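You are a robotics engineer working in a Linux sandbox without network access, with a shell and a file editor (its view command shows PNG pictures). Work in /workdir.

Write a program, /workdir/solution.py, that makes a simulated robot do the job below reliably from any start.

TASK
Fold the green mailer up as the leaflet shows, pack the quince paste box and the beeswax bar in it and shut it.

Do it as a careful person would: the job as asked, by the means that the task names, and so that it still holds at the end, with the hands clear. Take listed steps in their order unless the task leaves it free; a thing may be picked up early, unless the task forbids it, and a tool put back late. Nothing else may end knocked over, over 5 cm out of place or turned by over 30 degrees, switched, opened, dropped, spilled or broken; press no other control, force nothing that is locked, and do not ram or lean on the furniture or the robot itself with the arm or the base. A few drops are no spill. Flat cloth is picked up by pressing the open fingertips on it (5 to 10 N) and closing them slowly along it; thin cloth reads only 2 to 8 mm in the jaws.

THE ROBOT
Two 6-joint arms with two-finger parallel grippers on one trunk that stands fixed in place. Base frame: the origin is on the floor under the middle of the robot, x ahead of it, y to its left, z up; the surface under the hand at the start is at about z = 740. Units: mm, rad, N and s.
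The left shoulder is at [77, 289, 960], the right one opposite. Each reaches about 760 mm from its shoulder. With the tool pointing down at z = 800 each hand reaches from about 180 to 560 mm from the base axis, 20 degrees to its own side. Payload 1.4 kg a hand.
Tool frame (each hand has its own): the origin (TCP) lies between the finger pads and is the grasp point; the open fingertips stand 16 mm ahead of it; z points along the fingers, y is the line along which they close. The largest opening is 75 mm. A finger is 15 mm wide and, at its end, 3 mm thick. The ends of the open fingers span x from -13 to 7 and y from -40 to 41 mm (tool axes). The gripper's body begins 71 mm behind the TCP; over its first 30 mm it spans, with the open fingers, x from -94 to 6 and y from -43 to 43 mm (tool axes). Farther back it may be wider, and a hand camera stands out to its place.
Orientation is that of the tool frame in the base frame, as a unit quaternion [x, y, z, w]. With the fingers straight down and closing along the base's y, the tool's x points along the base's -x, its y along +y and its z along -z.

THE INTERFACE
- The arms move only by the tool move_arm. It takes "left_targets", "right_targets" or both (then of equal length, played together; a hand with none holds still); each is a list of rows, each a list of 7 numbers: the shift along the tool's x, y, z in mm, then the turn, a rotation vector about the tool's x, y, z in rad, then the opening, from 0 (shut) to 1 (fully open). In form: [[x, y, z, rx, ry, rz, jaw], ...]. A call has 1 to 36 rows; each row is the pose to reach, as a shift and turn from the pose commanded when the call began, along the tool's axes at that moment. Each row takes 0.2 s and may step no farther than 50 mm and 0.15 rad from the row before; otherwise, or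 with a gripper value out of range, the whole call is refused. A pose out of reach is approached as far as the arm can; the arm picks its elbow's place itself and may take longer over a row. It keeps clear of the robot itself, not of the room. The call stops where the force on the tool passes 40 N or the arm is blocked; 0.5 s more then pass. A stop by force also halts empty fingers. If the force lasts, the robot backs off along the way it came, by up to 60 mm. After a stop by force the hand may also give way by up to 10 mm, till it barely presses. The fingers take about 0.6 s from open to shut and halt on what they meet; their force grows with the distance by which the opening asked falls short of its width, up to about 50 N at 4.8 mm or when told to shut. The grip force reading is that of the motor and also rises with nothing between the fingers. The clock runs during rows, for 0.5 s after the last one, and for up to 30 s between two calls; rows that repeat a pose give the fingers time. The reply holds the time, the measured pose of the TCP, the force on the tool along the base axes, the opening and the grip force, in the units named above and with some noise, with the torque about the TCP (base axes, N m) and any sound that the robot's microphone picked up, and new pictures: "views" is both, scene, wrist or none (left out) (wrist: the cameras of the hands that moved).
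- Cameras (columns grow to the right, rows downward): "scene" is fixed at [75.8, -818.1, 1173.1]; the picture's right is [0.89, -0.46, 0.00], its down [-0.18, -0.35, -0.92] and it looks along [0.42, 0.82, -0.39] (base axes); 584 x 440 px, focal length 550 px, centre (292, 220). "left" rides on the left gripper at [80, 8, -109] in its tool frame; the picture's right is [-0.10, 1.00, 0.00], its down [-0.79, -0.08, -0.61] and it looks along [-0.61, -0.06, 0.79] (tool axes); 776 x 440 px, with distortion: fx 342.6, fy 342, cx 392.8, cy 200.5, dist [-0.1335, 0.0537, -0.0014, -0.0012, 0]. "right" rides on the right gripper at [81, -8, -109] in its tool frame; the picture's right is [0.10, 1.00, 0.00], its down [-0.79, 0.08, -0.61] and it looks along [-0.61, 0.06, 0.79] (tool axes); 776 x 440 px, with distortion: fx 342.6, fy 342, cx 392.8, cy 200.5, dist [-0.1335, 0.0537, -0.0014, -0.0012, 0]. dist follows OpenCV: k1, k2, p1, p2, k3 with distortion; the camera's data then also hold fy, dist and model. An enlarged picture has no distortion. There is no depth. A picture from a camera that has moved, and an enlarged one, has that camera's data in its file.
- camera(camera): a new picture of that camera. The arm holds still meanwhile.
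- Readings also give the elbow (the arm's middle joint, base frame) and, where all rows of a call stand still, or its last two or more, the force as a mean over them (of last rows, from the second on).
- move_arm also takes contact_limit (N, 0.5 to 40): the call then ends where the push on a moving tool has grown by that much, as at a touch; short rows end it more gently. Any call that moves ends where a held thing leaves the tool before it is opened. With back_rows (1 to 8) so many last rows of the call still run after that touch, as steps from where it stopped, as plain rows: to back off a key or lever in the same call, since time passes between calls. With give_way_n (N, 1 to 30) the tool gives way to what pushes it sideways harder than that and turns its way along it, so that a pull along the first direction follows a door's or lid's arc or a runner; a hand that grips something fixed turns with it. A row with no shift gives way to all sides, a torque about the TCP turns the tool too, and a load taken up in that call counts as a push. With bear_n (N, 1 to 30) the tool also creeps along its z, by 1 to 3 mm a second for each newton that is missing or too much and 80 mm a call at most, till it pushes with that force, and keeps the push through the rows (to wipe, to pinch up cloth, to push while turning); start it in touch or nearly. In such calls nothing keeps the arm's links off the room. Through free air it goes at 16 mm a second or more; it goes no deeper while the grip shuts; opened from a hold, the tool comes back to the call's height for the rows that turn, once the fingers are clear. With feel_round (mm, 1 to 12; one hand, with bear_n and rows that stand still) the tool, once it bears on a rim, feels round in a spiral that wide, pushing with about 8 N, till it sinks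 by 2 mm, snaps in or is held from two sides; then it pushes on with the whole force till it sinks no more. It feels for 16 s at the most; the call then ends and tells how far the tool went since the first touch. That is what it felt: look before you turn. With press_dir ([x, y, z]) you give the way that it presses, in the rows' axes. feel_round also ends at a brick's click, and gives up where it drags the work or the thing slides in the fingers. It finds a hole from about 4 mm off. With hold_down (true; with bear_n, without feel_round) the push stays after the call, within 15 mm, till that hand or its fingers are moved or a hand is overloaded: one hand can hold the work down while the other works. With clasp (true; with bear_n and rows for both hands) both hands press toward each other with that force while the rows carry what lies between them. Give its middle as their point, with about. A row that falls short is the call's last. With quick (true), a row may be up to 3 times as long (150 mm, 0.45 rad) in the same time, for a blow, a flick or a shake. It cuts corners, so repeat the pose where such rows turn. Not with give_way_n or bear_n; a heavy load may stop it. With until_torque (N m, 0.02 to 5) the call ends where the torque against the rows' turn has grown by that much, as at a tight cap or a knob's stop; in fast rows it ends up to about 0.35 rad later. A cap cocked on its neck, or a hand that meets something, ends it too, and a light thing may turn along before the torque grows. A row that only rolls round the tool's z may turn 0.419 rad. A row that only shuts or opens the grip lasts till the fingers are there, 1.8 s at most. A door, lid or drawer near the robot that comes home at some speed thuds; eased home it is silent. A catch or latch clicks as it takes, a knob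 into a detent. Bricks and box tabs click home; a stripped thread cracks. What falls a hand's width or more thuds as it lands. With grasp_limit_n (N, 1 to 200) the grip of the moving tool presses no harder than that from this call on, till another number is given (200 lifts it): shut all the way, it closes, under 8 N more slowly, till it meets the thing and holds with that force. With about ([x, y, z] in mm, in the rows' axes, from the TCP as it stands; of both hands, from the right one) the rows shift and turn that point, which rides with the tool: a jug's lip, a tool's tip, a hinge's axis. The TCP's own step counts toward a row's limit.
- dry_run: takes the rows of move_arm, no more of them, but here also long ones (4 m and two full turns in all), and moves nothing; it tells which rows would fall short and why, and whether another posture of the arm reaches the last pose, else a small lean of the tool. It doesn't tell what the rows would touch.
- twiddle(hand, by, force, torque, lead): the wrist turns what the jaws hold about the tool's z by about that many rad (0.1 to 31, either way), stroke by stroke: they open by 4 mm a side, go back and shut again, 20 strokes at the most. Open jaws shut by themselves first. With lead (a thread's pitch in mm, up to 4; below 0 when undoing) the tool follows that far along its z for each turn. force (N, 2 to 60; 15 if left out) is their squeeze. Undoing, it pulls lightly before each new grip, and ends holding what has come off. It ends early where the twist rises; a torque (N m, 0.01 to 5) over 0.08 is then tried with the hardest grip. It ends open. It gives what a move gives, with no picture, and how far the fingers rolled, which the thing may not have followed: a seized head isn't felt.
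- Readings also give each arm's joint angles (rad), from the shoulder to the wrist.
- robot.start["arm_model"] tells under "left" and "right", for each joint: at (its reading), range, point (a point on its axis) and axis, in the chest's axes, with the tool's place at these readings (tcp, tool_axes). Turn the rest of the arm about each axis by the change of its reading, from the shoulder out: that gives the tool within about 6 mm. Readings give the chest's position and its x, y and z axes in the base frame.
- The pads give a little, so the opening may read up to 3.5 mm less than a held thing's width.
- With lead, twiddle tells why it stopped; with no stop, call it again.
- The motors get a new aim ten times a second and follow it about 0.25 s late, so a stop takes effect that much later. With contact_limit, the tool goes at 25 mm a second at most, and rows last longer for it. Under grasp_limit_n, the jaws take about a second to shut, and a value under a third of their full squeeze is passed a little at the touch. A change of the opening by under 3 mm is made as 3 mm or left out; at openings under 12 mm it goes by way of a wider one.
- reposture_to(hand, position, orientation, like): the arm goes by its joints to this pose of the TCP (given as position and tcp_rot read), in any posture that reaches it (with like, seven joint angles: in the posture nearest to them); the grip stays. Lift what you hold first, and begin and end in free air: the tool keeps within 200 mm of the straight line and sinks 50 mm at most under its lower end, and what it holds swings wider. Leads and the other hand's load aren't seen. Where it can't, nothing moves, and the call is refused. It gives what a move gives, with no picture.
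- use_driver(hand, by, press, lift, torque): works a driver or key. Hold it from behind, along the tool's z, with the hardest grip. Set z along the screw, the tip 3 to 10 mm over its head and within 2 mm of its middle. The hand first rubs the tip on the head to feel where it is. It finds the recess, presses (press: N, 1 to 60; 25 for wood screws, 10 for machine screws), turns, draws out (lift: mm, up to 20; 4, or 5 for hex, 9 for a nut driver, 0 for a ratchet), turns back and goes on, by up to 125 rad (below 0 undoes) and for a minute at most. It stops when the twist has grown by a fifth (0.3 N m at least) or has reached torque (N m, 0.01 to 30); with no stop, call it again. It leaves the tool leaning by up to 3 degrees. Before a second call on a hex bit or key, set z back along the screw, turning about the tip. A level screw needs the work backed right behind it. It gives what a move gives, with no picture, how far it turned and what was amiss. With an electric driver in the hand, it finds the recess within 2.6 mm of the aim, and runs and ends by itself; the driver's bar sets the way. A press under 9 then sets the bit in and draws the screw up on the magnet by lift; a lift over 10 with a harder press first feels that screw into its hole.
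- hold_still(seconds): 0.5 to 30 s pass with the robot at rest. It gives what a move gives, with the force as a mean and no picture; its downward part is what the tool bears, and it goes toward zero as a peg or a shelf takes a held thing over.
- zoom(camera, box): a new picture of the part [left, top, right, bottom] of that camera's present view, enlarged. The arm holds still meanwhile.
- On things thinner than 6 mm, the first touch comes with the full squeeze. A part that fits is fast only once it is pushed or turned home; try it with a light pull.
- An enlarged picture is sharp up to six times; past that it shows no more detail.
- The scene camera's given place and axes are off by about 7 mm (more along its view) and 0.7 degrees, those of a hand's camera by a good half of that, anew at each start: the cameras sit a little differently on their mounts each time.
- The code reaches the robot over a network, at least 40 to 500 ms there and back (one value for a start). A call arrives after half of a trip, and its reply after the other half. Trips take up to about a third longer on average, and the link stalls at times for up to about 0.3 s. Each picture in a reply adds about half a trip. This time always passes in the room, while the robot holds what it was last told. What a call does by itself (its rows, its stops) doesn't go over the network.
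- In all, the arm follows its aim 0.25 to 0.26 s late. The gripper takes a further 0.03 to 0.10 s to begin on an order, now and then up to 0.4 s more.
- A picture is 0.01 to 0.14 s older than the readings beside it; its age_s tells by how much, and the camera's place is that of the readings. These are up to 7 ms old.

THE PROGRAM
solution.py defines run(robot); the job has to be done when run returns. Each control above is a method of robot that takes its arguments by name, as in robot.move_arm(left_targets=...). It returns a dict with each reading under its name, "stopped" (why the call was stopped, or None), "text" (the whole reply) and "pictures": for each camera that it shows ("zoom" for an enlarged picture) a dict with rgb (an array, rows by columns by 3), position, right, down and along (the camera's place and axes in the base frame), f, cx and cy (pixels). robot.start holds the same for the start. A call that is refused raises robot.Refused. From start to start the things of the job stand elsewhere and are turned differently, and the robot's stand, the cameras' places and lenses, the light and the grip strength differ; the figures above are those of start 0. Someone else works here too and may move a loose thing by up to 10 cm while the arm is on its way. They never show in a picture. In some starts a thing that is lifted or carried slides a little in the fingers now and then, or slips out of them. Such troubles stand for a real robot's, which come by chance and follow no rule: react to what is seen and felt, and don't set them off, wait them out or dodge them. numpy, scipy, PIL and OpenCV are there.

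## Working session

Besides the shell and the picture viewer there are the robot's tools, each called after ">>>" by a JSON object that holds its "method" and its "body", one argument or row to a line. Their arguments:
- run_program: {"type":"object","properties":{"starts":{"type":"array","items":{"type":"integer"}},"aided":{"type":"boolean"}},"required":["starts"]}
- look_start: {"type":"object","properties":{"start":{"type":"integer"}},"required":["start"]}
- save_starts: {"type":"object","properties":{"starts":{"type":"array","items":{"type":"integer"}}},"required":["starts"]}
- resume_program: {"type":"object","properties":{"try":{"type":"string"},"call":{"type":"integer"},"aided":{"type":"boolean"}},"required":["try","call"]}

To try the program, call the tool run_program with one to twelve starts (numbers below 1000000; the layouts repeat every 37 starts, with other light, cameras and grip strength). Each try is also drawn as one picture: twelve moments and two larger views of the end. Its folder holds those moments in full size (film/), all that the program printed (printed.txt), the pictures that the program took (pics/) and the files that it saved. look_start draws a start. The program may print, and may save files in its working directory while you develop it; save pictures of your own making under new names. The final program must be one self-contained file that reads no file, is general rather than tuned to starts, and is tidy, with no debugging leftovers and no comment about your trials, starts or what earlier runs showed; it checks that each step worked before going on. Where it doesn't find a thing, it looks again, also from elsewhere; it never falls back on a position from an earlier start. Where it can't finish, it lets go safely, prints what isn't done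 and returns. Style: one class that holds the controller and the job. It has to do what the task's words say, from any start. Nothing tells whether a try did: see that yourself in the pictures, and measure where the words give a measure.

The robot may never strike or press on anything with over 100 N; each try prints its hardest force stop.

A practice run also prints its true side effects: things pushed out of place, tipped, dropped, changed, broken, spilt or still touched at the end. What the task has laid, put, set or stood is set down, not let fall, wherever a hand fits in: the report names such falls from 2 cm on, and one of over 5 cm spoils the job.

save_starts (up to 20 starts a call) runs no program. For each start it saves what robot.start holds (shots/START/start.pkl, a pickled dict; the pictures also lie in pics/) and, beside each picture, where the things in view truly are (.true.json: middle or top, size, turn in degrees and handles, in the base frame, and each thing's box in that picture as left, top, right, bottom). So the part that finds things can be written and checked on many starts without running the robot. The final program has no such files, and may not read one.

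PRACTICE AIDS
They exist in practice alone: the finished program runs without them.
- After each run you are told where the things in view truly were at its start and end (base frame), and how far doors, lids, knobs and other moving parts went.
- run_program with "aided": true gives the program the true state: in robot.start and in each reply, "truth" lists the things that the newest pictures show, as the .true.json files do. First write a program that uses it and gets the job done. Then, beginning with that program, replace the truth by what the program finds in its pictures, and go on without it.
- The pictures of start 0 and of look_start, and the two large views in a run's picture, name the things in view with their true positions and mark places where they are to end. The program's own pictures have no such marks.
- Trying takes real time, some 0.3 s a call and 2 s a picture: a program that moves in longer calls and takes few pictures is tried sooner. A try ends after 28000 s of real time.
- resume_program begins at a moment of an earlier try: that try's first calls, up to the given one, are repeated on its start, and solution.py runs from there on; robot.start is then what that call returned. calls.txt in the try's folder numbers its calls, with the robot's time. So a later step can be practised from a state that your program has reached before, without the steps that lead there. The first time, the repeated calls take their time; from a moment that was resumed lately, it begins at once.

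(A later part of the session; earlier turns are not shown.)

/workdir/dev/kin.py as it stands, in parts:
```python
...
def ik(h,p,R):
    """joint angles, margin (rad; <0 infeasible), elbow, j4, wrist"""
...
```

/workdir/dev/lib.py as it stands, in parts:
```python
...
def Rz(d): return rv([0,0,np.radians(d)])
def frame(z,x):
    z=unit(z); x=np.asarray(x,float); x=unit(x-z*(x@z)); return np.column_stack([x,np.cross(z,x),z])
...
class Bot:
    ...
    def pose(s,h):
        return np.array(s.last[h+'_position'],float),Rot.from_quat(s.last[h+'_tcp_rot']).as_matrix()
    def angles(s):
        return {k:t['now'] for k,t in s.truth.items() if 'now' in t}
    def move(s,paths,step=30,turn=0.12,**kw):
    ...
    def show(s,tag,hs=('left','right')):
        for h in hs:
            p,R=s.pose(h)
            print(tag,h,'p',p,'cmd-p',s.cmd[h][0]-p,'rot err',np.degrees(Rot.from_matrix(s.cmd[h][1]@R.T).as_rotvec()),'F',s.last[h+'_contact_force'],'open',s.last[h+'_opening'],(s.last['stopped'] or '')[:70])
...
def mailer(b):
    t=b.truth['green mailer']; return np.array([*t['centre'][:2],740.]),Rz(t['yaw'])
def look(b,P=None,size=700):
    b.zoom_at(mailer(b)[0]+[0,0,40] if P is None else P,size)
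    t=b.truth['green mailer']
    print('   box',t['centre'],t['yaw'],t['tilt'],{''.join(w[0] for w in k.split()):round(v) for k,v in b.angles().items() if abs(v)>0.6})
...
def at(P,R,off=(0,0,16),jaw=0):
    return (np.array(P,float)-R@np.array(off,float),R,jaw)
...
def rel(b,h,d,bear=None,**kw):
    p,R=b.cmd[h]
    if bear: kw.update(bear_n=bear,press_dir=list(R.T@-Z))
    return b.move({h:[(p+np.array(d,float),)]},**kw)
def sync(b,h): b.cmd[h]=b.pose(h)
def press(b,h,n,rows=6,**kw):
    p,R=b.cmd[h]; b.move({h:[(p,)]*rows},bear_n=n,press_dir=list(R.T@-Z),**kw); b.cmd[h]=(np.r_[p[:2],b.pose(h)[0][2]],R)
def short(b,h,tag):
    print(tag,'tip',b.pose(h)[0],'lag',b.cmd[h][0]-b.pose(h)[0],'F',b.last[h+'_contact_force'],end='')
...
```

View /workdir/pics/m.png

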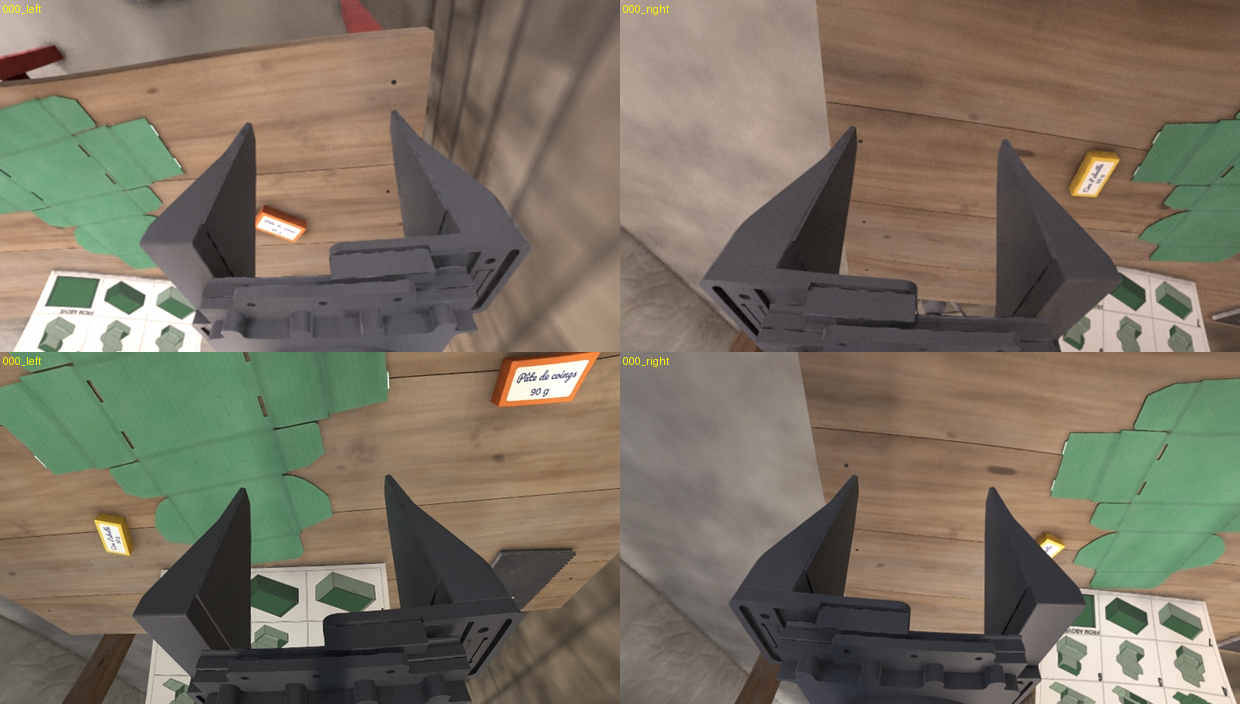

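View /workdir/pics/leaf.png

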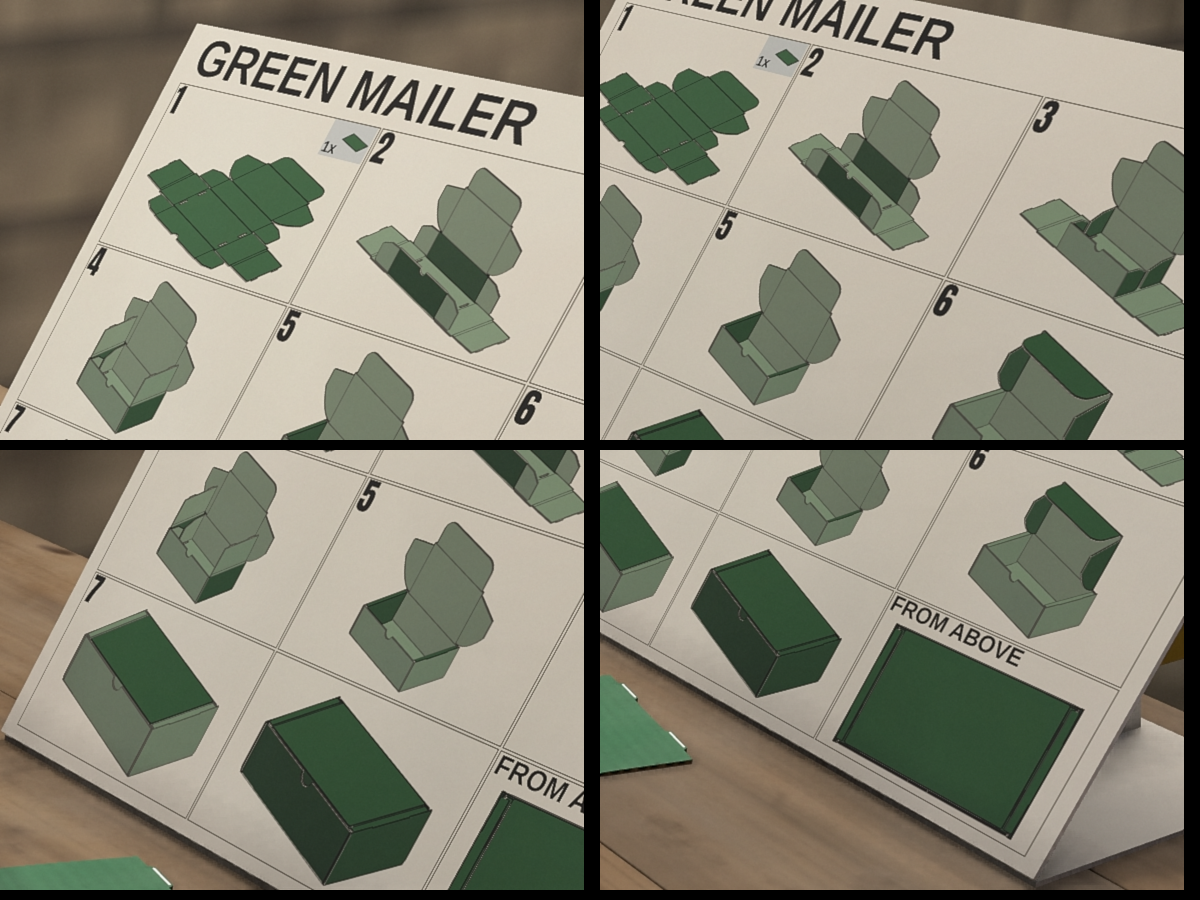

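```bash
cd /workdir; cat >> dev/lib.py <<'E'
def T(d): return np.tan(np.radians(d))
def padcorner(R,P): return (7,-np.sign(R[:,1]@P)*37.5,16)
def nip(b,h,E,P,R,lift,pre=22,bear=3):
    """E edge point on table, P push dir, lift=list of offsets of edge"""
    off=padcorner(R,P)
    b.move({h:[at(E-P*12+Z*50,R,off,1),at(E-P*12+Z*4,R,off,1)]})
    press(b,h,4,rows=6); short(b,h,'land'); print()
    p=b.cmd[h][0]
    rel(b,h,P*(12+pre),bear=bear,step=4); short(b,h,'in'); print('  moved',(b.pose(h)[0]-p)@P)
    p=np.r_[b.cmd[h][0][:2],b.pose(h)[0][2]]; b.cmd[h]=(p,R)
    b.move({h:[(p+d,) for d in lift]},step=5); short(b,h,'top'); print()
E
cat > solution.py <<'E'
import sys,os,time
sys.path.insert(0,'/workdir/dev')
from lib import *
def run(robot):
    b=Bot(robot)
    c,M=mailer(b); W=lambda *p:c+M@np.array(p,float); U,V=M[:,0],M[:,1]
    RA=frame(-Z+U*T(30),-U); RB=frame(-Z+V*T(8)-U*T(12),U+V*T(10))
    b.move({'left':[at(W(0,40,150),RA),at(W(0,40,10),RA,(7,0,16))],'right':[at(W(120,-136,120),RB,padcorner(RB,V),1)]})
    press(b,'left',25,rows=10,hold_down=True); short(b,'left','hold'); print()
    arc=lambda L,top,rel:[Z*L*np.sin(a)+V*(L*(1-np.cos(a))-rel*a/np.radians(top)) for a in np.radians(np.linspace(0,top,5)[1:])]
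    for k in range(3):
        nip(b,'right',W(35,-124,0),V,RB,arc(65,45,12),pre=22+5*k); look(b,W(0,-80,30),350)
        rel(b,'right',-V*45,step=10); sync(b,'right'); look(b,W(0,-80,30),350)
        c,M=mailer(b); U,V=M[:,0],M[:,1]
        if b.angles().get('front wall',0)>8: break
    else: return
    RB=frame(-Z-U*T(25),U)
    a0=np.radians(b.angles()['front wall'])
    b.move({'left':[at(W(0,40,25),RA,(7,0,16)),at(W(-55,35,25),RA,(7,0,16)),at(W(-55,35,8),RA,(7,0,16))],'right':[at(W(65,-145,50),RB,(7,0,16)),at(W(65,-140,8),RB,(7,0,16))]})
    press(b,'left',25,rows=8,hold_down=True)
    tip=lambda a:at(W(65,-59-65*np.cos(a)-2,max(6,65*np.sin(a)-16)) if a<=np.pi/2 else W(65,-59-49*np.cos(a)-3*np.sin(a),3+49*np.sin(a)-4*np.cos(a)),RB,(7,0,16))
    for lo,hi in ((20,60),(70,100),(110,140),(150,170)):
        b.move({'right':[tip(np.radians(a)) for a in range(lo,hi+1,10)]},step=9); short(b,'right',hi); look(b,W(0,-50,30),350)
    b.move({'right':[tip(np.radians(a)) for a in range(160,60,-20)]+[at(W(65,-130,100),RB,(7,0,16))]},step=15); look(b,W(0,-50,30),350)
    robot.hold_still(seconds=5); look(b,W(0,-50,30),350)
E
```

```text
(no output)
```

>>> {"method": "run_program", "body": {
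  "starts": [4,5],
  "aided": true
}}

```text
start 4: the program ran to its end; ended at 46 s after 23 calls; force stops 1, the hardest at 40 N; side effects: farm box is still touched; picture: runs/018_start4/film.png
truly, at the start (base frame, mm): green mailer middle [395.0, -9.0, 741.0], turned -99.0 degrees; quince paste box middle [544.0, 204.0, 749.0], turned 60.0 degrees; green mailer inside top [399.0, -9.0, 743.0], turned -99.0 degrees; beeswax bar middle [527.0, -245.0, 749.0], turned 70.0 degrees; green mailer right inner wall middle [364.0, -208.0, 741.0], turned to 0.0 degrees (shut 90.0, open 0.0); green mailer left inner wall middle [427.0, 191.0, 741.0], turned to 0.0 degrees (shut 90.0, open 0.0); green mailer right wall top middle [369.0, -174.0, 741.0], turned to 0.0 degrees (shut 90.0, open 0.0); green mailer left wall top middle [421.0, 156.0, 741.0], turned to 0.0 degrees (shut 90.0, open 0.0); green mailer right outer wall middle [375.0, -138.0, 741.0], turned to -0.0 degrees (shut 90.0, open 0.0); green mailer right front ear middle [287.0, -114.0, 741.0], turned to -0.0 degrees (shut 90.0, open 0.0); green mailer left front ear middle [325.0, 125.0, 741.0], turned to -0.0 degrees (shut 90.0, open 0.0)
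truly, at the end (base frame, mm): green mailer middle [417.0, -16.0, 741.0], turned -95.0 degrees; quince paste box middle [544.0, 204.0, 749.0], turned 60.0 degrees; green mailer inside top [421.0, -16.0, 743.0], turned -95.0 degrees; beeswax bar middle [527.0, -245.0, 749.0], turned 70.0 degrees; green mailer front wall middle [326.0, -9.0, 742.0], turned to 0.5 degrees (shut 90.0, open 0.0); green mailer back wall middle [508.0, -24.0, 741.0], turned to 0.0 degrees (shut 90.0, open 0.0); green mailer right front ear middle [317.0, -129.0, 742.0], turned to 0.0 degrees (shut 90.0, open 0.0); green mailer left outer wall middle [428.0, 115.0, 741.0], turned to 0.0 degrees (shut 90.0, open 0.0); green mailer right outer wall middle [406.0, -147.0, 741.0], turned to 0.0 degrees (shut 90.0, open 0.0); green mailer left back ear middle [517.0, 97.0, 742.0], turned to 0.0 degrees (shut 90.0, open 0.0); green mailer right back ear middle [497.0, -144.0, 742.0], turned to 0.0 degrees (shut 90.0, open 0.0); green mailer left front ear middle [337.0, 112.0, 742.0], turned to 0.0 degrees (shut 90.0, open 0.0); green mailer lid middle [598.0, -31.0, 742.0], turned to 0.0 degrees (shut 90.0, open 0.0); green mailer left wall top middle [431.0, 150.0, 742.0], turned to 0.0 degrees (shut 90.0, open 0.0); green mailer right wall top middle [403.0, -182.0, 741.0], turned to 0.0 degrees (shut 90.0, open 0.0); green mailer left lid wing middle [608.0, 80.0, 742.0], turned to 0.1 degrees (shut 90.0, open 0.0)
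truly, parts that move: green mailer right inner wall turns from 90 (shut) to 0 (open) degrees: 0 at the start, 0 to 0 on the way, 0 at the end; green mailer left inner wall turns from 90 (shut) to 0 (open) degrees: 0 at the start, 0 to 0 on the way, 0 at the end; green mailer right wall top turns from 90 (shut) to 0 (open) degrees: 0 at the start, 0 to 0 on the way, 0 at the end; green mailer left wall top turns from 90 (shut) to 0 (open) degrees: 0 at the start, 0 to 0 on the way, 0 at the end; green mailer right outer wall turns from 90 (shut) to 0 (open) degrees: -0 at the start, -0 to -0 on the way, 0 at the end; green mailer right front ear turns from 90 (shut) to 0 (open) degrees: -0 at the start, -0 to -0 on the way, 0 at the end; green mailer left front ear turns from 90 (shut) to 0 (open) degrees: -0 at the start, -0 to -0 on the way, 0 at the end; green mailer back wall turns from 90 (shut) to 0 (open) degrees: -0 at the start, -0 to 0.1 on the way, 0 at the end
hold tip [430.  -14.7 755.2] lag [4.8 1.4 0. ] F [-3.2, 7.5, 26.0]
land tip [288.2 -17.7 765.7] lag [0.9 0.  0. ] F [0.5, -0.5, 7.4]
in tip [300.9 -23.8 762. ] lag [21.8  0.8  3.7] F [-9.3, -0.9, 3.6]  moved 12.586448537154878
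  !! ['right hand out of reach, approached as far as the arm can: row 6 (row 6: the arm would meet the other arm; short by 5.0 mm and 0.0 rad)']
top tip [316.3 -23.6 782.2] lag [0. 0. 0.] F [0.8, 0.2, -1.5]
   box [398.0, -12.0, 741.0] -98.0 0 {}
   box [398.0, -12.0, 741.0] -98.0 0 {}
land tip [293.3 -23.1 766.4] lag [-0.9 -0.   0. ] F [0.8, 2.4, 5.0]
  !! ["right hand out of reach, approached as far as the arm can: row 10 (row 10: the arm would meet the robot's body; short by 3.0 mm and 0.0 rad)", 'stopped in row 10 (left hand): the force on the tool passed its limit at 40 N (the readings are from after the stop); the commanded pose is now the measured one']
in tip [300.5 -27.9 761.8] lag [0. 0. 0.] F [2.4, 2.5, 0.2]  moved 8.707270173066616
  !! ['right hand out of reach, approached as far as the arm can: row 9 (row 9: the arm would meet the other arm; short by 5.0 mm and 0.0 rad)']
top tip [307.8 -27.8 790.5] lag [0. 0. 0.] F [-0.1, 0.8, -1.4]
   box [399.0, -13.0, 741.0] -98.0 0 {}
   box [399.0, -13.0, 741.0] -98.0 0 {}
land tip [292.4 -25.2 766.1] lag [1.  1.1 0. ] F [-1.8, -2.4, 6.9]
in tip [320.6 -36.  762.9] lag [16.4  5.8  3.2] F [-5.2, -2.1, 4.4]  moved 28.609519302847097
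  !! ['right hand out of reach, approached as far as the arm can: row 2 (row 2: the arm would meet the other arm; short by 5.0 mm and 0.0 rad)']
top tip [322.8 -37.  764.2] lag [0. 0. 0.] F [-0.7, 1.7, -1.2]
   box [417.0, -16.0, 741.0] -95.0 0 {}
   box [417.0, -16.0, 741.0] -95.0 0 {}

start 5: the program ran to its end; ended at 39 s after 23 calls; force stops 0; side effects: none; picture: runs/018_start5/film.png
truly, at the start (base frame, mm): green mailer middle [440.0, -136.0, 741.0], turned -93.0 degrees; quince paste box middle [580.0, 202.0, 749.0], turned -148.0 degrees; green mailer inside top [444.0, -136.0, 743.0], turned -93.0 degrees; beeswax bar middle [573.0, -419.0, 749.0], turned 103.0 degrees; green mailer right inner wall middle [429.0, -338.0, 741.0], turned to 0.0 degrees (shut 90.0, open 0.0); green mailer right wall top middle [431.0, -303.0, 741.0], turned to 0.0 degrees (shut 90.0, open 0.0); green mailer right front ear middle [343.0, -252.0, 741.0], turned to -0.0 degrees (shut 90.0, open 0.0); green mailer right outer wall middle [433.0, -267.0, 741.0], turned to -0.0 degrees (shut 90.0, open 0.0); green mailer left inner wall middle [451.0, 66.0, 741.0], turned to 0.0 degrees (shut 90.0, open 0.0)
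truly, at the end (base frame, mm): green mailer middle [453.0, -136.0, 742.0], turned -93.0 degrees; quince paste box middle [580.0, 202.0, 749.0], turned -148.0 degrees; green mailer inside top [457.0, -136.0, 743.0], turned -93.0 degrees; beeswax bar middle [573.0, -419.0, 749.0], turned 103.0 degrees; green mailer front wall middle [361.0, -131.0, 742.0], turned to -0.0 degrees (shut 90.0, open 0.0); green mailer left outer wall middle [459.0, -5.0, 742.0], turned to -0.0 degrees (shut 90.0, open 0.0); green mailer right front ear middle [357.0, -253.0, 742.0], turned to 0.0 degrees (shut 90.0, open 0.0); green mailer left wall top middle [460.0, 31.0, 742.0], turned to -0.0 degrees (shut 90.0, open 0.0); green mailer left back ear middle [548.0, -18.0, 742.0], turned to 0.0 degrees (shut 90.0, open 0.0); green mailer left front ear middle [368.0, -10.0, 742.0], turned to 0.0 degrees (shut 90.0, open 0.0); green mailer back wall middle [544.0, -140.0, 741.0], turned to 0.0 degrees (shut 90.0, open 0.0); green mailer left inner wall middle [462.0, 66.0, 742.0], turned to -0.0 degrees (shut 90.0, open 0.0); green mailer right outer wall middle [447.0, -266.0, 742.0], turned to 0.0 degrees (shut 90.0, open 0.0); green mailer right wall top middle [445.0, -302.0, 742.0], turned to -0.0 degrees (shut 90.0, open 0.0); green mailer left lid wing middle [640.0, -33.0, 742.0], turned to 0.0 degrees (shut 90.0, open 0.0); green mailer lid middle [634.0, -144.0, 742.0], turned to 0.0 degrees (shut 90.0, open 0.0)
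truly, parts that move: green mailer right inner wall turns from 90 (shut) to 0 (open) degrees: 0 at the start, 0 to 0 on the way, -0 at the end; green mailer right wall top turns from 90 (shut) to 0 (open) degrees: 0 at the start, 0 to 0 on the way, -0 at the end; green mailer right front ear turns from 90 (shut) to 0 (open) degrees: -0 at the start, -0 to -0 on the way, 0 at the end; green mailer right outer wall turns from 90 (shut) to 0 (open) degrees: -0 at the start, -0 to -0 on the way, 0 at the end; green mailer left inner wall turns from 90 (shut) to 0 (open) degrees: 0 at the start, 0 to 0 on the way, -0 at the end; green mailer left outer wall turns from 90 (shut) to 0 (open) degrees: -0 at the start, -0 to -0 on the way, -0 at the end; green mailer left back ear turns from 90 (shut) to 0 (open) degrees: 0 at the start, 0 to 0 on the way, 0 at the end; green mailer left wall top turns from 90 (shut) to 0 (open) degrees: 0 at the start, 0 to 0 on the way, -0 at the end
  !! ["left hand out of reach, approached as far as the arm can: row 19 (row 19: the arm can't take that pose from this posture; short by 25.0 mm and 0.07 rad)"]
hold tip [456.9 -78.3 845.9] lag [ 6.5 -4.5  0. ] F [2.6, -2.1, -0.5]
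land tip [ 335.6 -157.9  763.5] lag [0.  2.2 0. ] F [0.8, 1.2, 3.0]
  !! ["right hand out of reach, approached as far as the arm can: row 6 (row 6: the arm would meet the robot's body; short by 2.0 mm and 0.0 rad)"]
in tip [ 351.9 -159.2  763.3] lag [0. 0. 0.] F [-2.7, -1.3, 1.6]  moved 16.447623477520203
top tip [ 362.4 -159.5  807.5] lag [-3.5 -0.1  1.8] F [0.5, 0.6, -2.1]
   box [452.0, -135.0, 742.0] -93.0 0 {}
   box [452.0, -135.0, 742.0] -93.0 0 {}
land tip [ 346.1 -153.1  763.2] lag [ 1.5 -1.6  0. ] F [-3.3, -0.3, 7.7]
  !! ["right hand out of reach, approached as far as the arm can: row 3 (row 3: the arm would meet the robot's body; short by 2.0 mm and 0.0 rad)"]
in tip [ 352.3 -154.1  763. ] lag [0. 0. 0.] F [-3.6, 0.1, 3.6]  moved 4.64894345377111
top tip [ 363.2 -153.3  808.2] lag [-3.9 -1.2  0.8] F [-0.1, 0.5, -1.1]
   box [453.0, -136.0, 742.0] -93.0 0 {}
   box [453.0, -136.0, 742.0] -93.0 0 {}
land tip [ 348.6 -158.6  763.2] lag [0.  2.9 0. ] F [-1.1, 0.6, 5.5]
  !! ["right hand out of reach, approached as far as the arm can: row 3 (row 3: the arm would meet the robot's body; short by 2.0 mm and 0.0 rad)"]
in tip [ 350.2 -159.5  762.6] lag [0. 0. 0.] F [-4.7, 0.5, 7.6]  moved 1.7834701035008604
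top tip [ 363.5 -158.2  807.8] lag [-6.3 -1.7  0.8] F [-2.1, 0.6, -1.3]
   box [453.0, -136.0, 742.0] -93.0 0 {}
   box [453.0, -136.0, 742.0] -93.0 0 {}
```

```bash
cd /workdir; ls -la --time-style=full-iso runs/018*/ runs/019*/ | head -30; cat runs/018*/printed.txt | cut -c1-200; cat runs/019*/printed.txt | cut -c1-200
```

```text
runs/018_start4/:
total 1424
drwxr-xr-x  4 agent agent    4096 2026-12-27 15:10:01.519176604 +0000 .
drwxr-xr-x 20 agent agent    4096 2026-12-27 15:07:49.611172058 +0000 ..
-rw-r--r--  1 agent agent     402 1970-01-01 00:00:00.000000000 +0000 calls.txt
drwxr-xr-x  2 agent agent    4096 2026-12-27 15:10:01.491176603 +0000 film
-rw-r--r--  1 agent agent 1427256 1970-01-01 00:00:00.000000000 +0000 film.png
drwxr-xr-x  2 agent agent    4096 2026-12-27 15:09:27.445423269 +0000 pics
-rw-r--r--  1 agent agent    1718 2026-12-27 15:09:27.471175431 +0000 printed.txt
-rw-r--r--  1 agent agent    1704 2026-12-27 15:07:49.620713163 +0000 solution.py

runs/018_start5/:
total 1276
drwxr-xr-x  4 agent agent    4096 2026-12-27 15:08:55.579174331 +0000 .
drwxr-xr-x 20 agent agent    4096 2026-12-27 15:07:49.611172058 +0000 ..
-rw-r--r--  1 agent agent     401 1970-01-01 00:00:00.000000000 +0000 calls.txt
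drwxr-xr-x  2 agent agent    4096 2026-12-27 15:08:55.559174331 +0000 film
-rw-r--r--  1 agent agent 1274635 1970-01-01 00:00:00.000000000 +0000 film.png
drwxr-xr-x  2 agent agent    4096 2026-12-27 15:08:45.759080135 +0000 pics
-rw-r--r--  1 agent agent    1616 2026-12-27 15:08:45.771173993 +0000 printed.txt
-rw-r--r--  1 agent agent    1704 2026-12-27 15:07:49.234471399 +0000 solution.py
hold tip [430.  -14.7 755.2] lag [4.8 1.4 0. ] F [-3.2, 7.5, 26.0]
land tip [288.2 -17.7 765.7] lag [0.9 0.  0. ] F [0.5, -0.5, 7.4]
in tip [300.9 -23.8 762. ] lag [21.8  0.8  3.7] F [-9.3, -0.9, 3.6]  moved 12.586448537154878
  !! ['right hand out of reach, approached as far as the arm can: row 6 (row 6: the arm would meet the other arm; short by 5.0 mm and 0.0 rad)']
top tip [316.3 -23.6 782.2] lag [0. 0. 0.] F [0.8, 0.2, -1.5]
   box [398.0, -12.0, 741.0] -98.0 0 {}
   box [398.0, -12.0, 741.0] -98.0 0 {}
land tip [293.3 -23.1 766.4] lag [-0.9 -0.   0. ] F [0.8, 2.4, 5.0]
  !! ["right hand out of reach, approached as far as the arm can: row 10 (row 10: the arm would meet the robot's body; short by 3.0 mm and 0.0 rad)", 'stopped in row 10 (left hand): the force on the t
in tip [300.5 -27.9 761.8] lag [0. 0. 0.] F [2.4, 2.5, 0.2]  moved 8.707270173066616
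  !! ['right hand out of reach, approached as far as the arm can: row 9 (row 9: the arm would meet the other arm; short by 5.0 mm and 0.0 rad)']
top tip [307.8 -27.8 790.5] lag [0. 0. 0.] F [-0.1, 0.8, -1.4]
   box [399.0, -13.0, 741.0] -98.0 0 {}
   box [399.0, -13.0, 741.0] -98.0 0 {}
land tip [292.4 -25.2 766.1] lag [1.  1.1 0. ] F [-1.8, -2.4, 6.9]
in tip [320.6 -36.  762.9] lag [16.4  5.8  3.2] F [-5.2, -2.1, 4.4]  moved 28.609519302847097
  !! ['right hand out of reach, approached as far as the arm can: row 2 (row 2: the arm would meet the other arm; short by 5.0 mm and 0.0 rad)']
top tip [322.8 -37.  764.2] lag [0. 0. 0.] F [-0.7, 1.7, -1.2]
   box [417.0, -16.0, 741.0] -95.0 0 {}
   box [417.0, -16.0, 741.0] -95.0 0 {}
  !! ["left hand out of reach, approached as far as the arm can: row 19 (row 19: the arm can't take that pose from this posture; short by 25.0 mm and 0.07 rad)"]
hold tip [456.9 -78.3 845.9] lag [ 6.5 -4.5  0. ] F [2.6, -2.1, -0.5]
land tip [ 335.6 -157.9  763.5] lag [0.  2.2 0. ] F [0.8, 1.2, 3.0]
  !! ["right hand out of reach, approached as far as the arm can: row 6 (row 6: the arm would meet the robot's body; short by 2.0 mm and 0.0 rad)"]
in tip [ 351.9 -159.2  763.3] lag [0. 0. 0.] F [-2.7, -1.3, 1.6]  moved 16.447623477520203
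top tip [ 362.4 -159.5  807.5] lag [-3.5 -0.1  1.8] F [0.5, 0.6, -2.1]
   box [452.0, -135.0, 742.0] -93.0 0 {}
   box [452.0, -135.0, 742.0] -93.0 0 {}
land tip [ 346.1 -153.1  763.2] lag [ 1.5 -1.6  0. ] F [-3.3, -0.3, 7.7]
  !! ["right hand out of reach, approached as far as the arm can: row 3 (row 3: the arm would meet the robot's body; short by 2.0 mm and 0.0 rad)"]
in tip [ 352.3 -154.1  763. ] lag [0. 0. 0.] F [-3.6, 0.1, 3.6]  moved 4.64894345377111
top tip [ 363.2 -153.3  808.2] lag [-3.9 -1.2  0.8] F [-0.1, 0.5, -1.1]
   box [453.0, -136.0, 742.0] -93.0 0 {}
   box [453.0, -136.0, 742.0] -93.0 0 {}
land tip [ 348.6 -158.6  763.2] lag [0.  2.9 0. ] F [-1.1, 0.6, 5.5]
  !! ["right hand out of reach, approached as far as the arm can: row 3 (row 3: the arm would meet the robot's body; short by 2.0 mm and 0.0 rad)"]
in tip [ 350.2 -159.5  762.6] lag [0. 0. 0.] F [-4.7, 0.5, 7.6]  moved 1.7834701035008604
top tip [ 363.5 -158.2  807.8] lag [-6.3 -1.7  0.8] F [-2.1, 0.6, -1.3]
   box [453.0, -136.0, 742.0] -93.0 0 {}
   box [453.0, -136.0, 742.0] -93.0 0 {}ls: cannot access 'runs/019*/': No such file or directory
cat: 'runs/019*/printed.txt': No such file or directory
```

```bash
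cd /workdir; cat >> dev/lib.py <<'E'
import sys,builtins
def quiet():
    f=open('log.txt','w'); sys.stdout=f
def variant(): return int(os.getcwd().split('start')[-1])//37
from kin import ik
def tipz(b,h,off): p,R=b.pose(h); return (p+R@np.array(off,float))
E
cat > solution.py <<'E'
import sys,os,time
sys.path.insert(0,'/workdir/dev')
from lib import *
def run(robot):
    quiet()
    try: go(robot)
    finally: sys.stdout.flush()
def go(robot):
    b=Bot(robot); k=variant()
    c,M=mailer(b); W=lambda *p:c+M@np.array(p,float); U,V=M[:,0],M[:,1]
    arc=lambda L,top,rel:[Z*L*np.sin(a)+V*(L*(1-np.cos(a))-rel*a/np.radians(top)) for a in np.radians(np.linspace(0,top,3)[1:])]
    if k<3:
        RA=frame(-Z+U*T(30)-V*T(15),-U)
        RB=frame(-Z+V*T(5 if k<2 else 15)-U*T(12),U+V*T(10)); jaw=0 if k<2 else 1
        off=(7,np.sign(RB[:,1]@V)*3,16) if k<2 else padcorner(RB,V)
        b.move({'left':[at(W(0,50,150),RA),at(W(0,50,10),RA,(7,0,16))],'right':[at(W(120,-136,120),RB,off,jaw)]})
        press(b,'left',25,rows=10,hold_down=True); short(b,'left','hold'); print()
        for i in range(2):
            b.move({'right':[at(W(30,-134,40),RB,off,jaw),at(W(30,-134,4),RB,off,jaw)]})
            press(b,'right',4,rows=6); t0=tipz(b,'right',off); print('land',t0,b.last['right_contact_force'])
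            rel(b,'right',V*(38+6*i),bear=2.5,step=5); print('in',(tipz(b,'right',off)-t0)@M,b.last['right_contact_force']); b.show('',['right']); look(b,W(30,-110,20),200)
            p=np.r_[b.cmd['right'][0][:2],b.pose('right')[0][2]]; b.cmd['right']=(p,RB)
            if k==1:
                for j in range(5):
                    rel(b,'right',Z*4,step=4); print('up',(tipz(b,'right',off)-t0)@M,b.last['right_contact_force'],end=''); look(b,W(30,-110,20),200)
            else:
                b.move({'right':[(p+d,) for d in arc(65,40,22)]},step=25); print('top',(tipz(b,'right',off)-t0)@M,b.last['right_contact_force'],end=''); look(b,W(30,-110,20),200)
            rel(b,'right',-V*45,step=15); sync(b,'right'); look(b,W(30,-110,20),200)
            c,M=mailer(b); U,V=M[:,0],M[:,1]
            if b.angles().get('front wall',0)>8: break
        return
    Rl=lambda a:frame(-Z+V*T(a)-U*T(10),U)
    o=padcorner(Rl(0),V); i_=(7,-o[1],16)
    b.move({'right':[at(W(35,-129,60),Rl(10),o,1),at(W(35,-129,4),Rl(10),o,1)]})
    press(b,'right',6,rows=7); z1=tipz(b,'right',o)[2]; sync(b,'right'); rel(b,'right',Z*10)
    b.move({'right':[at(W(35,-54,12),Rl(-8),i_,1),at(W(35,-54,7),Rl(-8),i_,1)]})
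    press(b,'right',6,rows=7); z2=tipz(b,'right',i_)[2]; sync(b,'right'); rel(b,'right',Z*8)
    a=np.degrees((z2-z1)/75); print(z1,z2,a)
    for i,g in enumerate((8,14)):
        b.move({'right':[at(W(35,-54,14),Rl(a),i_,1),at(W(35,-54,z2-740+2),Rl(a),i_,1)]})
        press(b,'right',22,rows=10,hold_down=True); print('down',tipz(b,'right',o),tipz(b,'right',i_),b.last['right_contact_force'],b.last['right_moment']); look(b,W(30,-100,20),200)
        p,R=b.cmd['right']
        b.move({'right':[(p,R,0.7)]*3},grasp_limit_n=g); print('shut',b.last['right_opening'],b.last['right_finger_force'],b.last['right_contact_force']); look(b,W(30,-100,20),200)
        P=p+R@np.array(i_,float)
        b.move({'right':[at(P,Rl(a-32),i_,0.7)]},turn=0.149); print('roll',b.last['right_opening'],b.last['right_finger_force'],b.last['right_contact_force'],tipz(b,'right',o),tipz(b,'right',i_)); look(b,W(30,-100,20),200)
        b.move({'right':[at(P-V*8+Z*25,Rl(a-32),i_,1)]*2}); sync(b,'right'); rel(b,'right',-V*30+Z*30); look(b,W(30,-100,20),200)
        c,M=mailer(b); U,V=M[:,0],M[:,1]
        if b.angles().get('front wall',0)>8: break
E
cd dev; python3 -c "
from lib import *
M=Rz(-99);U,V=M[:,0],M[:,1];c=np.array([395,-9,740.])
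RA=frame(-Z+U*T(30)-V*T(15),-U)
for z in (10,150): p,R,_=at(c+M@[0,50,z],RA); print(ik('left',p,R)[:2])
"
```

```text
(array([-0.6,  1.2,  0.7,  1.2,  0.6,  1.1]), np.float64(0.36237584823458246))
(None, np.float64(-0.4355641396851899))
```

```bash
cd /workdir; sed -i "s/at(W(0,50,150),RA)/at(W(-40,30,90),RA)/" solution.py; cd dev; python3 -c "
from lib import *
M=Rz(-99);U,V=M[:,0],M[:,1];c=np.array([395,-9,740.])
RA=frame(-Z+U*T(30)-V*T(15),-U)
p,R,_=at(c+M@[-40,30,90],RA); print(ik('left',p,R)[:2])
"
```

```text
(array([-0.5,  1. ,  1. ,  1.3,  0.6,  1.2]), np.float64(0.2668967552029655))
```

>>> {"method": "run_program", "body": {
  "starts": [4,41,78,115],
  "aided": true
}}

```text
start 4: the program ran to its end; ended at 32 s after 18 calls; force stops 0; side effects: farm box is still touched; picture: runs/019_start4/film.png
truly, at the start (base frame, mm): green mailer middle [395.0, -9.0, 741.0], turned -99.0 degrees; quince paste box middle [544.0, 204.0, 749.0], turned 60.0 degrees; green mailer inside top [399.0, -9.0, 743.0], turned -99.0 degrees; beeswax bar middle [527.0, -245.0, 749.0], turned 70.0 degrees; green mailer right inner wall middle [364.0, -208.0, 741.0], turned to 0.0 degrees (shut 90.0, open 0.0); green mailer left inner wall middle [427.0, 191.0, 741.0], turned to 0.0 degrees (shut 90.0, open 0.0); green mailer right wall top middle [369.0, -174.0, 741.0], turned to 0.0 degrees (shut 90.0, open 0.0); green mailer left wall top middle [421.0, 156.0, 741.0], turned to 0.0 degrees (shut 90.0, open 0.0); green mailer right outer wall middle [375.0, -138.0, 741.0], turned to -0.0 degrees (shut 90.0, open 0.0); green mailer right front ear middle [287.0, -114.0, 741.0], turned to -0.0 degrees (shut 90.0, open 0.0); green mailer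 left front ear middle [325.0, 125.0, 741.0], turned to -0.0 degrees (shut 90.0, open 0.0)
truly, at the end (base frame, mm): green mailer middle [397.0, -12.0, 741.0], turned -98.0 degrees; quince paste box middle [544.0, 204.0, 749.0], turned 60.0 degrees; green mailer inside top [401.0, -13.0, 743.0], turned -98.0 degrees; beeswax bar middle [527.0, -245.0, 749.0], turned 70.0 degrees; green mailer back wall middle [488.0, -25.0, 741.0], turned to 0.0 degrees (shut 90.0, open 0.0); green mailer front wall middle [307.0, 0.0, 742.0], turned to -0.0 degrees (shut 90.0, open 0.0); green mailer right front ear middle [292.0, -121.0, 742.0], turned to -0.0 degrees (shut 90.0, open 0.0); green mailer left back ear middle [503.0, 96.0, 742.0], turned to 0.1 degrees (shut 90.0, open 0.0); green mailer lid middle [577.0, -37.0, 742.0], turned to 0.0 degrees (shut 90.0, open 0.0); green mailer right back ear middle [470.0, -145.0, 742.0], turned to 0.2 degrees (shut 90.0, open 0.0); green mailer left outer wall middle [415.0, 117.0, 742.0], turned to 0.4 degrees (shut 90.0, open 0.0); green mailer right outer wall middle [380.0, -142.0, 742.0], turned to 0.2 degrees (shut 90.0, open 0.0); green mailer left lid wing middle [592.0, 73.0, 742.0], turned to 0.0 degrees (shut 90.0, open 0.0); green mailer left front ear middle [324.0, 120.0, 742.0], turned to 0.0 degrees (shut 90.0, open 0.0); green mailer left wall top middle [419.0, 153.0, 742.0], turned to -0.1 degrees (shut 90.0, open 0.0); green mailer right lid wing middle [563.0, -147.0, 742.0], turned to 0.0 degrees (shut 90.0, open 0.0)
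truly, parts that move: green mailer right inner wall turns from 90 (shut) to 0 (open) degrees: 0 at the start, 0 to 0 on the way, 0 at the end; green mailer left inner wall turns from 90 (shut) to 0 (open) degrees: 0 at the start, 0 to 0 on the way, 0 at the end; green mailer right wall top turns from 90 (shut) to 0 (open) degrees: 0 at the start, 0 to 0 on the way, -0 at the end; green mailer left wall top turns from 90 (shut) to 0 (open) degrees: 0 at the start, -0.1 to 0 on the way, -0.1 at the end; green mailer right outer wall turns from 90 (shut) to 0 (open) degrees: -0 at the start, -0 to 0.7 on the way, 0.2 at the end; green mailer right front ear turns from 90 (shut) to 0 (open) degrees: -0 at the start, -0 to -0 on the way, -0 at the end; green mailer left front ear turns from 90 (shut) to 0 (open) degrees: -0 at the start, -0 to 0.1 on the way, 0 at the end; green mailer back wall turns from 90 (shut) to 0 (open) degrees: -0 at the start, -0 to 5.3 on the way, 0 at the end

start 41: the program ran to its end; ended at 32 s after 34 calls; force stops 0; side effects: farm box is still touched; picture: runs/019_start41/film.png
truly, at the start (base frame, mm): green mailer middle [395.0, -9.0, 741.0], turned -99.0 degrees; quince paste box middle [544.0, 204.0, 749.0], turned 60.0 degrees; green mailer inside top [399.0, -9.0, 743.0], turned -99.0 degrees; beeswax bar middle [527.0, -245.0, 749.0], turned 70.0 degrees; green mailer right inner wall middle [364.0, -208.0, 741.0], turned to 0.0 degrees (shut 90.0, open 0.0); green mailer left inner wall middle [427.0, 191.0, 741.0], turned to 0.0 degrees (shut 90.0, open 0.0); green mailer right wall top middle [369.0, -174.0, 741.0], turned to 0.0 degrees (shut 90.0, open 0.0); green mailer left wall top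 middle [421.0, 156.0, 741.0], turned to 0.0 degrees (shut 90.0, open 0.0); green mailer right outer wall middle [375.0, -138.0, 741.0], turned to -0.0 degrees (shut 90.0, open 0.0); green mailer left front ear middle [325.0, 125.0, 741.0], turned to -0.0 degrees (shut 90.0, open 0.0)
truly, at the end (base frame, mm): green mailer middle [398.0, -13.0, 741.0], turned -97.0 degrees; quince paste box middle [544.0, 204.0, 749.0], turned 60.0 degrees; green mailer inside top [402.0, -13.0, 743.0], turned -97.0 degrees; beeswax bar middle [527.0, -245.0, 749.0], turned 70.0 degrees; green mailer back wall middle [489.0, -24.0, 742.0], turned to 0.0 degrees (shut 90.0, open 0.0); green mailer front wall middle [307.0, -2.0, 742.0], turned to -0.0 degrees (shut 90.0, open 0.0); green mailer right front ear middle [293.0, -122.0, 742.0], turned to 0.0 degrees (shut 90.0, open 0.0); green mailer left back ear middle [502.0, 96.0, 742.0], turned to 0.0 degrees (shut 90.0, open 0.0); green mailer lid middle [578.0, -36.0, 742.0], turned to -0.0 degrees (shut 90.0, open 0.0); green mailer left outer wall middle [414.0, 117.0, 742.0], turned to 0.1 degrees (shut 90.0, open 0.0); green mailer right back ear middle [472.0, -145.0, 742.0], turned to 0.0 degrees (shut 90.0, open 0.0); green mailer right outer wall middle [381.0, -143.0, 742.0], turned to 0.0 degrees (shut 90.0, open 0.0); green mailer left front ear middle [323.0, 119.0, 742.0], turned to 0.0 degrees (shut 90.0, open 0.0); green mailer left lid wing middle [592.0, 74.0, 742.0], turned to 0.0 degrees (shut 90.0, open 0.0); green mailer left wall top middle [419.0, 153.0, 742.0], turned to -0.0 degrees (shut 90.0, open 0.0); green mailer right lid wing middle [564.0, -146.0, 742.0], turned to -0.0 degrees (shut 90.0, open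 0.0)
truly, parts that move: green mailer right inner wall turns from 90 (shut) to 0 (open) degrees: 0 at the start, 0 to 0 on the way, 0 at the end; green mailer left inner wall turns from 90 (shut) to 0 (open) degrees: 0 at the start, 0 to 0 on the way, 0 at the end; green mailer right wall top turns from 90 (shut) to 0 (open) degrees: 0 at the start, 0 to 0 on the way, -0 at the end; green mailer left wall top turns from 90 (shut) to 0 (open) degrees: 0 at the start, 0 to 0 on the way, -0 at the end; green mailer right outer wall turns from 90 (shut) to 0 (open) degrees: -0 at the start, -0 to 0.1 on the way, 0 at the end; green mailer left front ear turns from 90 (shut) to 0 (open) degrees: -0 at the start, -0 to -0 on the way, 0 at the end; green mailer back wall turns from 90 (shut) to 0 (open) degrees: -0 at the start, -0 to 0.7 on the way, 0 at the end; green mailer left back ear turns from 90 (shut) to 0 (open) degrees: 0 at the start, 0 to 0 on the way, 0 at the end

start 78: the program ran to its end; ended at 22 s after 18 calls; force stops 0; side effects: farm box is still touched; picture: runs/019_start78/film.png
truly, at the start (base frame, mm): green mailer middle [395.0, -9.0, 741.0], turned -99.0 degrees; quince paste box middle [544.0, 204.0, 749.0], turned 60.0 degrees; green mailer inside top [399.0, -9.0, 743.0], turned -99.0 degrees; beeswax bar middle [527.0, -245.0, 749.0], turned 70.0 degrees; green mailer right inner wall middle [364.0, -208.0, 741.0], turned to 0.0 degrees (shut 90.0, open 0.0); green mailer left inner wall middle [427.0, 191.0, 741.0], turned to 0.0 degrees (shut 90.0, open 0.0); green mailer right wall top middle [369.0, -174.0, 741.0], turned to 0.0 degrees (shut 90.0, open 0.0); green mailer left front ear middle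 [325.0, 125.0, 741.0], turned to -0.0 degrees (shut 90.0, open 0.0); green mailer left wall top middle [421.0, 156.0, 741.0], turned to 0.0 degrees (shut 90.0, open 0.0); green mailer right outer wall middle [375.0, -138.0, 741.0], turned to -0.0 degrees (shut 90.0, open 0.0)
truly, at the end (base frame, mm): green mailer middle [395.0, -9.0, 741.0], turned -99.0 degrees; quince paste box middle [544.0, 204.0, 749.0], turned 60.0 degrees; green mailer inside top [399.0, -10.0, 743.0], turned -99.0 degrees; beeswax bar middle [527.0, -245.0, 749.0], turned 70.0 degrees; green mailer back wall middle [485.0, -23.0, 741.0], turned to 0.0 degrees (shut 90.0, open 0.0); green mailer front wall middle [305.0, 5.0, 742.0], turned to -0.0 degrees (shut 90.0, open 0.0); green mailer right front ear middle [287.0, -115.0, 742.0], turned to -0.0 degrees (shut 90.0, open 0.0); green mailer left back ear middle [503.0, 97.0, 742.0], turned to 0.0 degrees (shut 90.0, open 0.0); green mailer lid middle [574.0, -37.0, 742.0], turned to -0.0 degrees (shut 90.0, open 0.0); green mailer right back ear middle [465.0, -143.0, 741.0], turned to 0.0 degrees (shut 90.0, open 0.0); green mailer left outer wall middle [415.0, 120.0, 742.0], turned to 0.0 degrees (shut 90.0, open 0.0); green mailer right outer wall middle [375.0, -139.0, 742.0], turned to 0.0 degrees (shut 90.0, open 0.0); green mailer left front ear middle [325.0, 125.0, 742.0], turned to -0.0 degrees (shut 90.0, open 0.0); green mailer left lid wing middle [592.0, 72.0, 741.0], turned to 0.0 degrees (shut 90.0, open 0.0); green mailer left wall top middle [421.0, 156.0, 742.0], turned to -0.0 degrees (shut 90.0, open 0.0); green mailer right wall top middle [369.0, -174.0, 742.0], turned to -0.0 degrees (shut 90.0, open 0.0)
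truly, parts that move: green mailer right inner wall turns from 90 (shut) to 0 (open) degrees: 0 at the start, 0 to 0 on the way, 0 at the end; green mailer left inner wall turns from 90 (shut) to 0 (open) degrees: 0 at the start, 0 to 0 on the way, 0 at the end; green mailer right wall top turns from 90 (shut) to 0 (open) degrees: 0 at the start, 0 to 0 on the way, -0 at the end; green mailer left front ear turns from 90 (shut) to 0 (open) degrees: -0 at the start, -0 to -0 on the way, -0 at the end; green mailer left wall top turns from 90 (shut) to 0 (open) degrees: 0 at the start, 0 to 0 on the way, -0 at the end; green mailer right outer wall turns from 90 (shut) to 0 (open) degrees: -0 at the start, -0 to -0 on the way, 0 at the end; green mailer back wall turns from 90 (shut) to 0 (open) degrees: -0 at the start, -0 to -0 on the way, 0 at the end; green mailer left back ear turns from 90 (shut) to 0 (open) degrees: 0 at the start, 0 to 0 on the way, 0 at the end

start 115: the program ran to its end; ended at 41 s after 26 calls; force stops 0; side effects: none; picture: runs/019_start115/film.png
truly, at the start (base frame, mm): green mailer middle [395.0, -9.0, 741.0], turned -99.0 degrees; quince paste box middle [544.0, 204.0, 749.0], turned 60.0 degrees; green mailer inside top [399.0, -9.0, 743.0], turned -99.0 degrees; beeswax bar middle [527.0, -245.0, 749.0], turned 70.0 degrees; green mailer right inner wall middle [364.0, -208.0, 741.0], turned to 0.0 degrees (shut 90.0, open 0.0); green mailer left inner wall middle [427.0, 191.0, 741.0], turned to 0.0 degrees (shut 90.0, open 0.0); green mailer right wall top middle [369.0, -174.0, 741.0], turned to 0.0 degrees (shut 90.0, open 0.0); green mailer left wall top middle [421.0, 156.0, 741.0], turned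 to 0.0 degrees (shut 90.0, open 0.0); green mailer right outer wall middle [375.0, -138.0, 741.0], turned to -0.0 degrees (shut 90.0, open 0.0); green mailer left front ear middle [325.0, 125.0, 741.0], turned to -0.0 degrees (shut 90.0, open 0.0)
truly, at the end (base frame, mm): green mailer middle [396.0, -8.0, 742.0], turned -99.0 degrees; quince paste box middle [544.0, 204.0, 749.0], turned 60.0 degrees; green mailer inside top [400.0, -9.0, 743.0], turned -99.0 degrees; beeswax bar middle [527.0, -245.0, 749.0], turned 70.0 degrees; green mailer front wall middle [306.0, 6.0, 742.0], turned to 0.0 degrees (shut 90.0, open 0.0); green mailer right front ear middle [288.0, -114.0, 742.0], turned to 0.1 degrees (shut 90.0, open 0.0); green mailer right outer wall middle [376.0, -137.0, 742.0], turned to 0.2 degrees (shut 90.0, open 0.0); green mailer left front ear middle [326.0, 126.0, 742.0], turned to 0.0 degrees (shut 90.0, open 0.0); green mailer right wall top middle [370.0, -173.0, 742.0], turned to -0.0 degrees (shut 90.0, open 0.0); green mailer right inner wall middle [364.0, -208.0, 742.0], turned to -0.0 degrees (shut 90.0, open 0.0); green mailer left outer wall middle [417.0, 121.0, 742.0], turned to 0.0 degrees (shut 90.0, open 0.0); green mailer back wall middle [487.0, -23.0, 742.0], turned to -0.0 degrees (shut 90.0, open 0.0); green mailer right back ear middle [466.0, -142.0, 742.0], turned to 0.0 degrees (shut 90.0, open 0.0); green mailer left wall top middle [423.0, 157.0, 742.0], turned to -0.0 degrees (shut 90.0, open 0.0); green mailer left back ear middle [504.0, 97.0, 742.0], turned to 0.0 degrees (shut 90.0, open 0.0); green mailer left inner wall middle [428.0, 192.0, 742.0], turned to -0.0 degrees (shut 90.0, open 0.0)
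truly, parts that move: green mailer right inner wall turns from 90 (shut) to 0 (open) degrees: 0 at the start, 0 to 0 on the way, -0 at the end; green mailer left inner wall turns from 90 (shut) to 0 (open) degrees: 0 at the start, 0 to 0 on the way, -0 at the end; green mailer right wall top turns from 90 (shut) to 0 (open) degrees: 0 at the start, 0 to 0 on the way, -0 at the end; green mailer left wall top turns from 90 (shut) to 0 (open) degrees: 0 at the start, 0 to 0 on the way, -0 at the end; green mailer right outer wall turns from 90 (shut) to 0 (open) degrees: -0 at the start, -0 to 0.2 on the way, 0.2 at the end; green mailer left front ear turns from 90 (shut) to 0 (open) degrees: -0 at the start, -0 to -0 on the way, 0 at the end; green mailer front wall turns from 90 (shut) to 0 (open) degrees: 0 at the start, -0.3 to 0.1 on the way, 0 at the end; green mailer right front ear turns from 90 (shut) to 0 (open) degrees: -0 at the start, -0 to 0.1 on the way, 0.1 at the end
```

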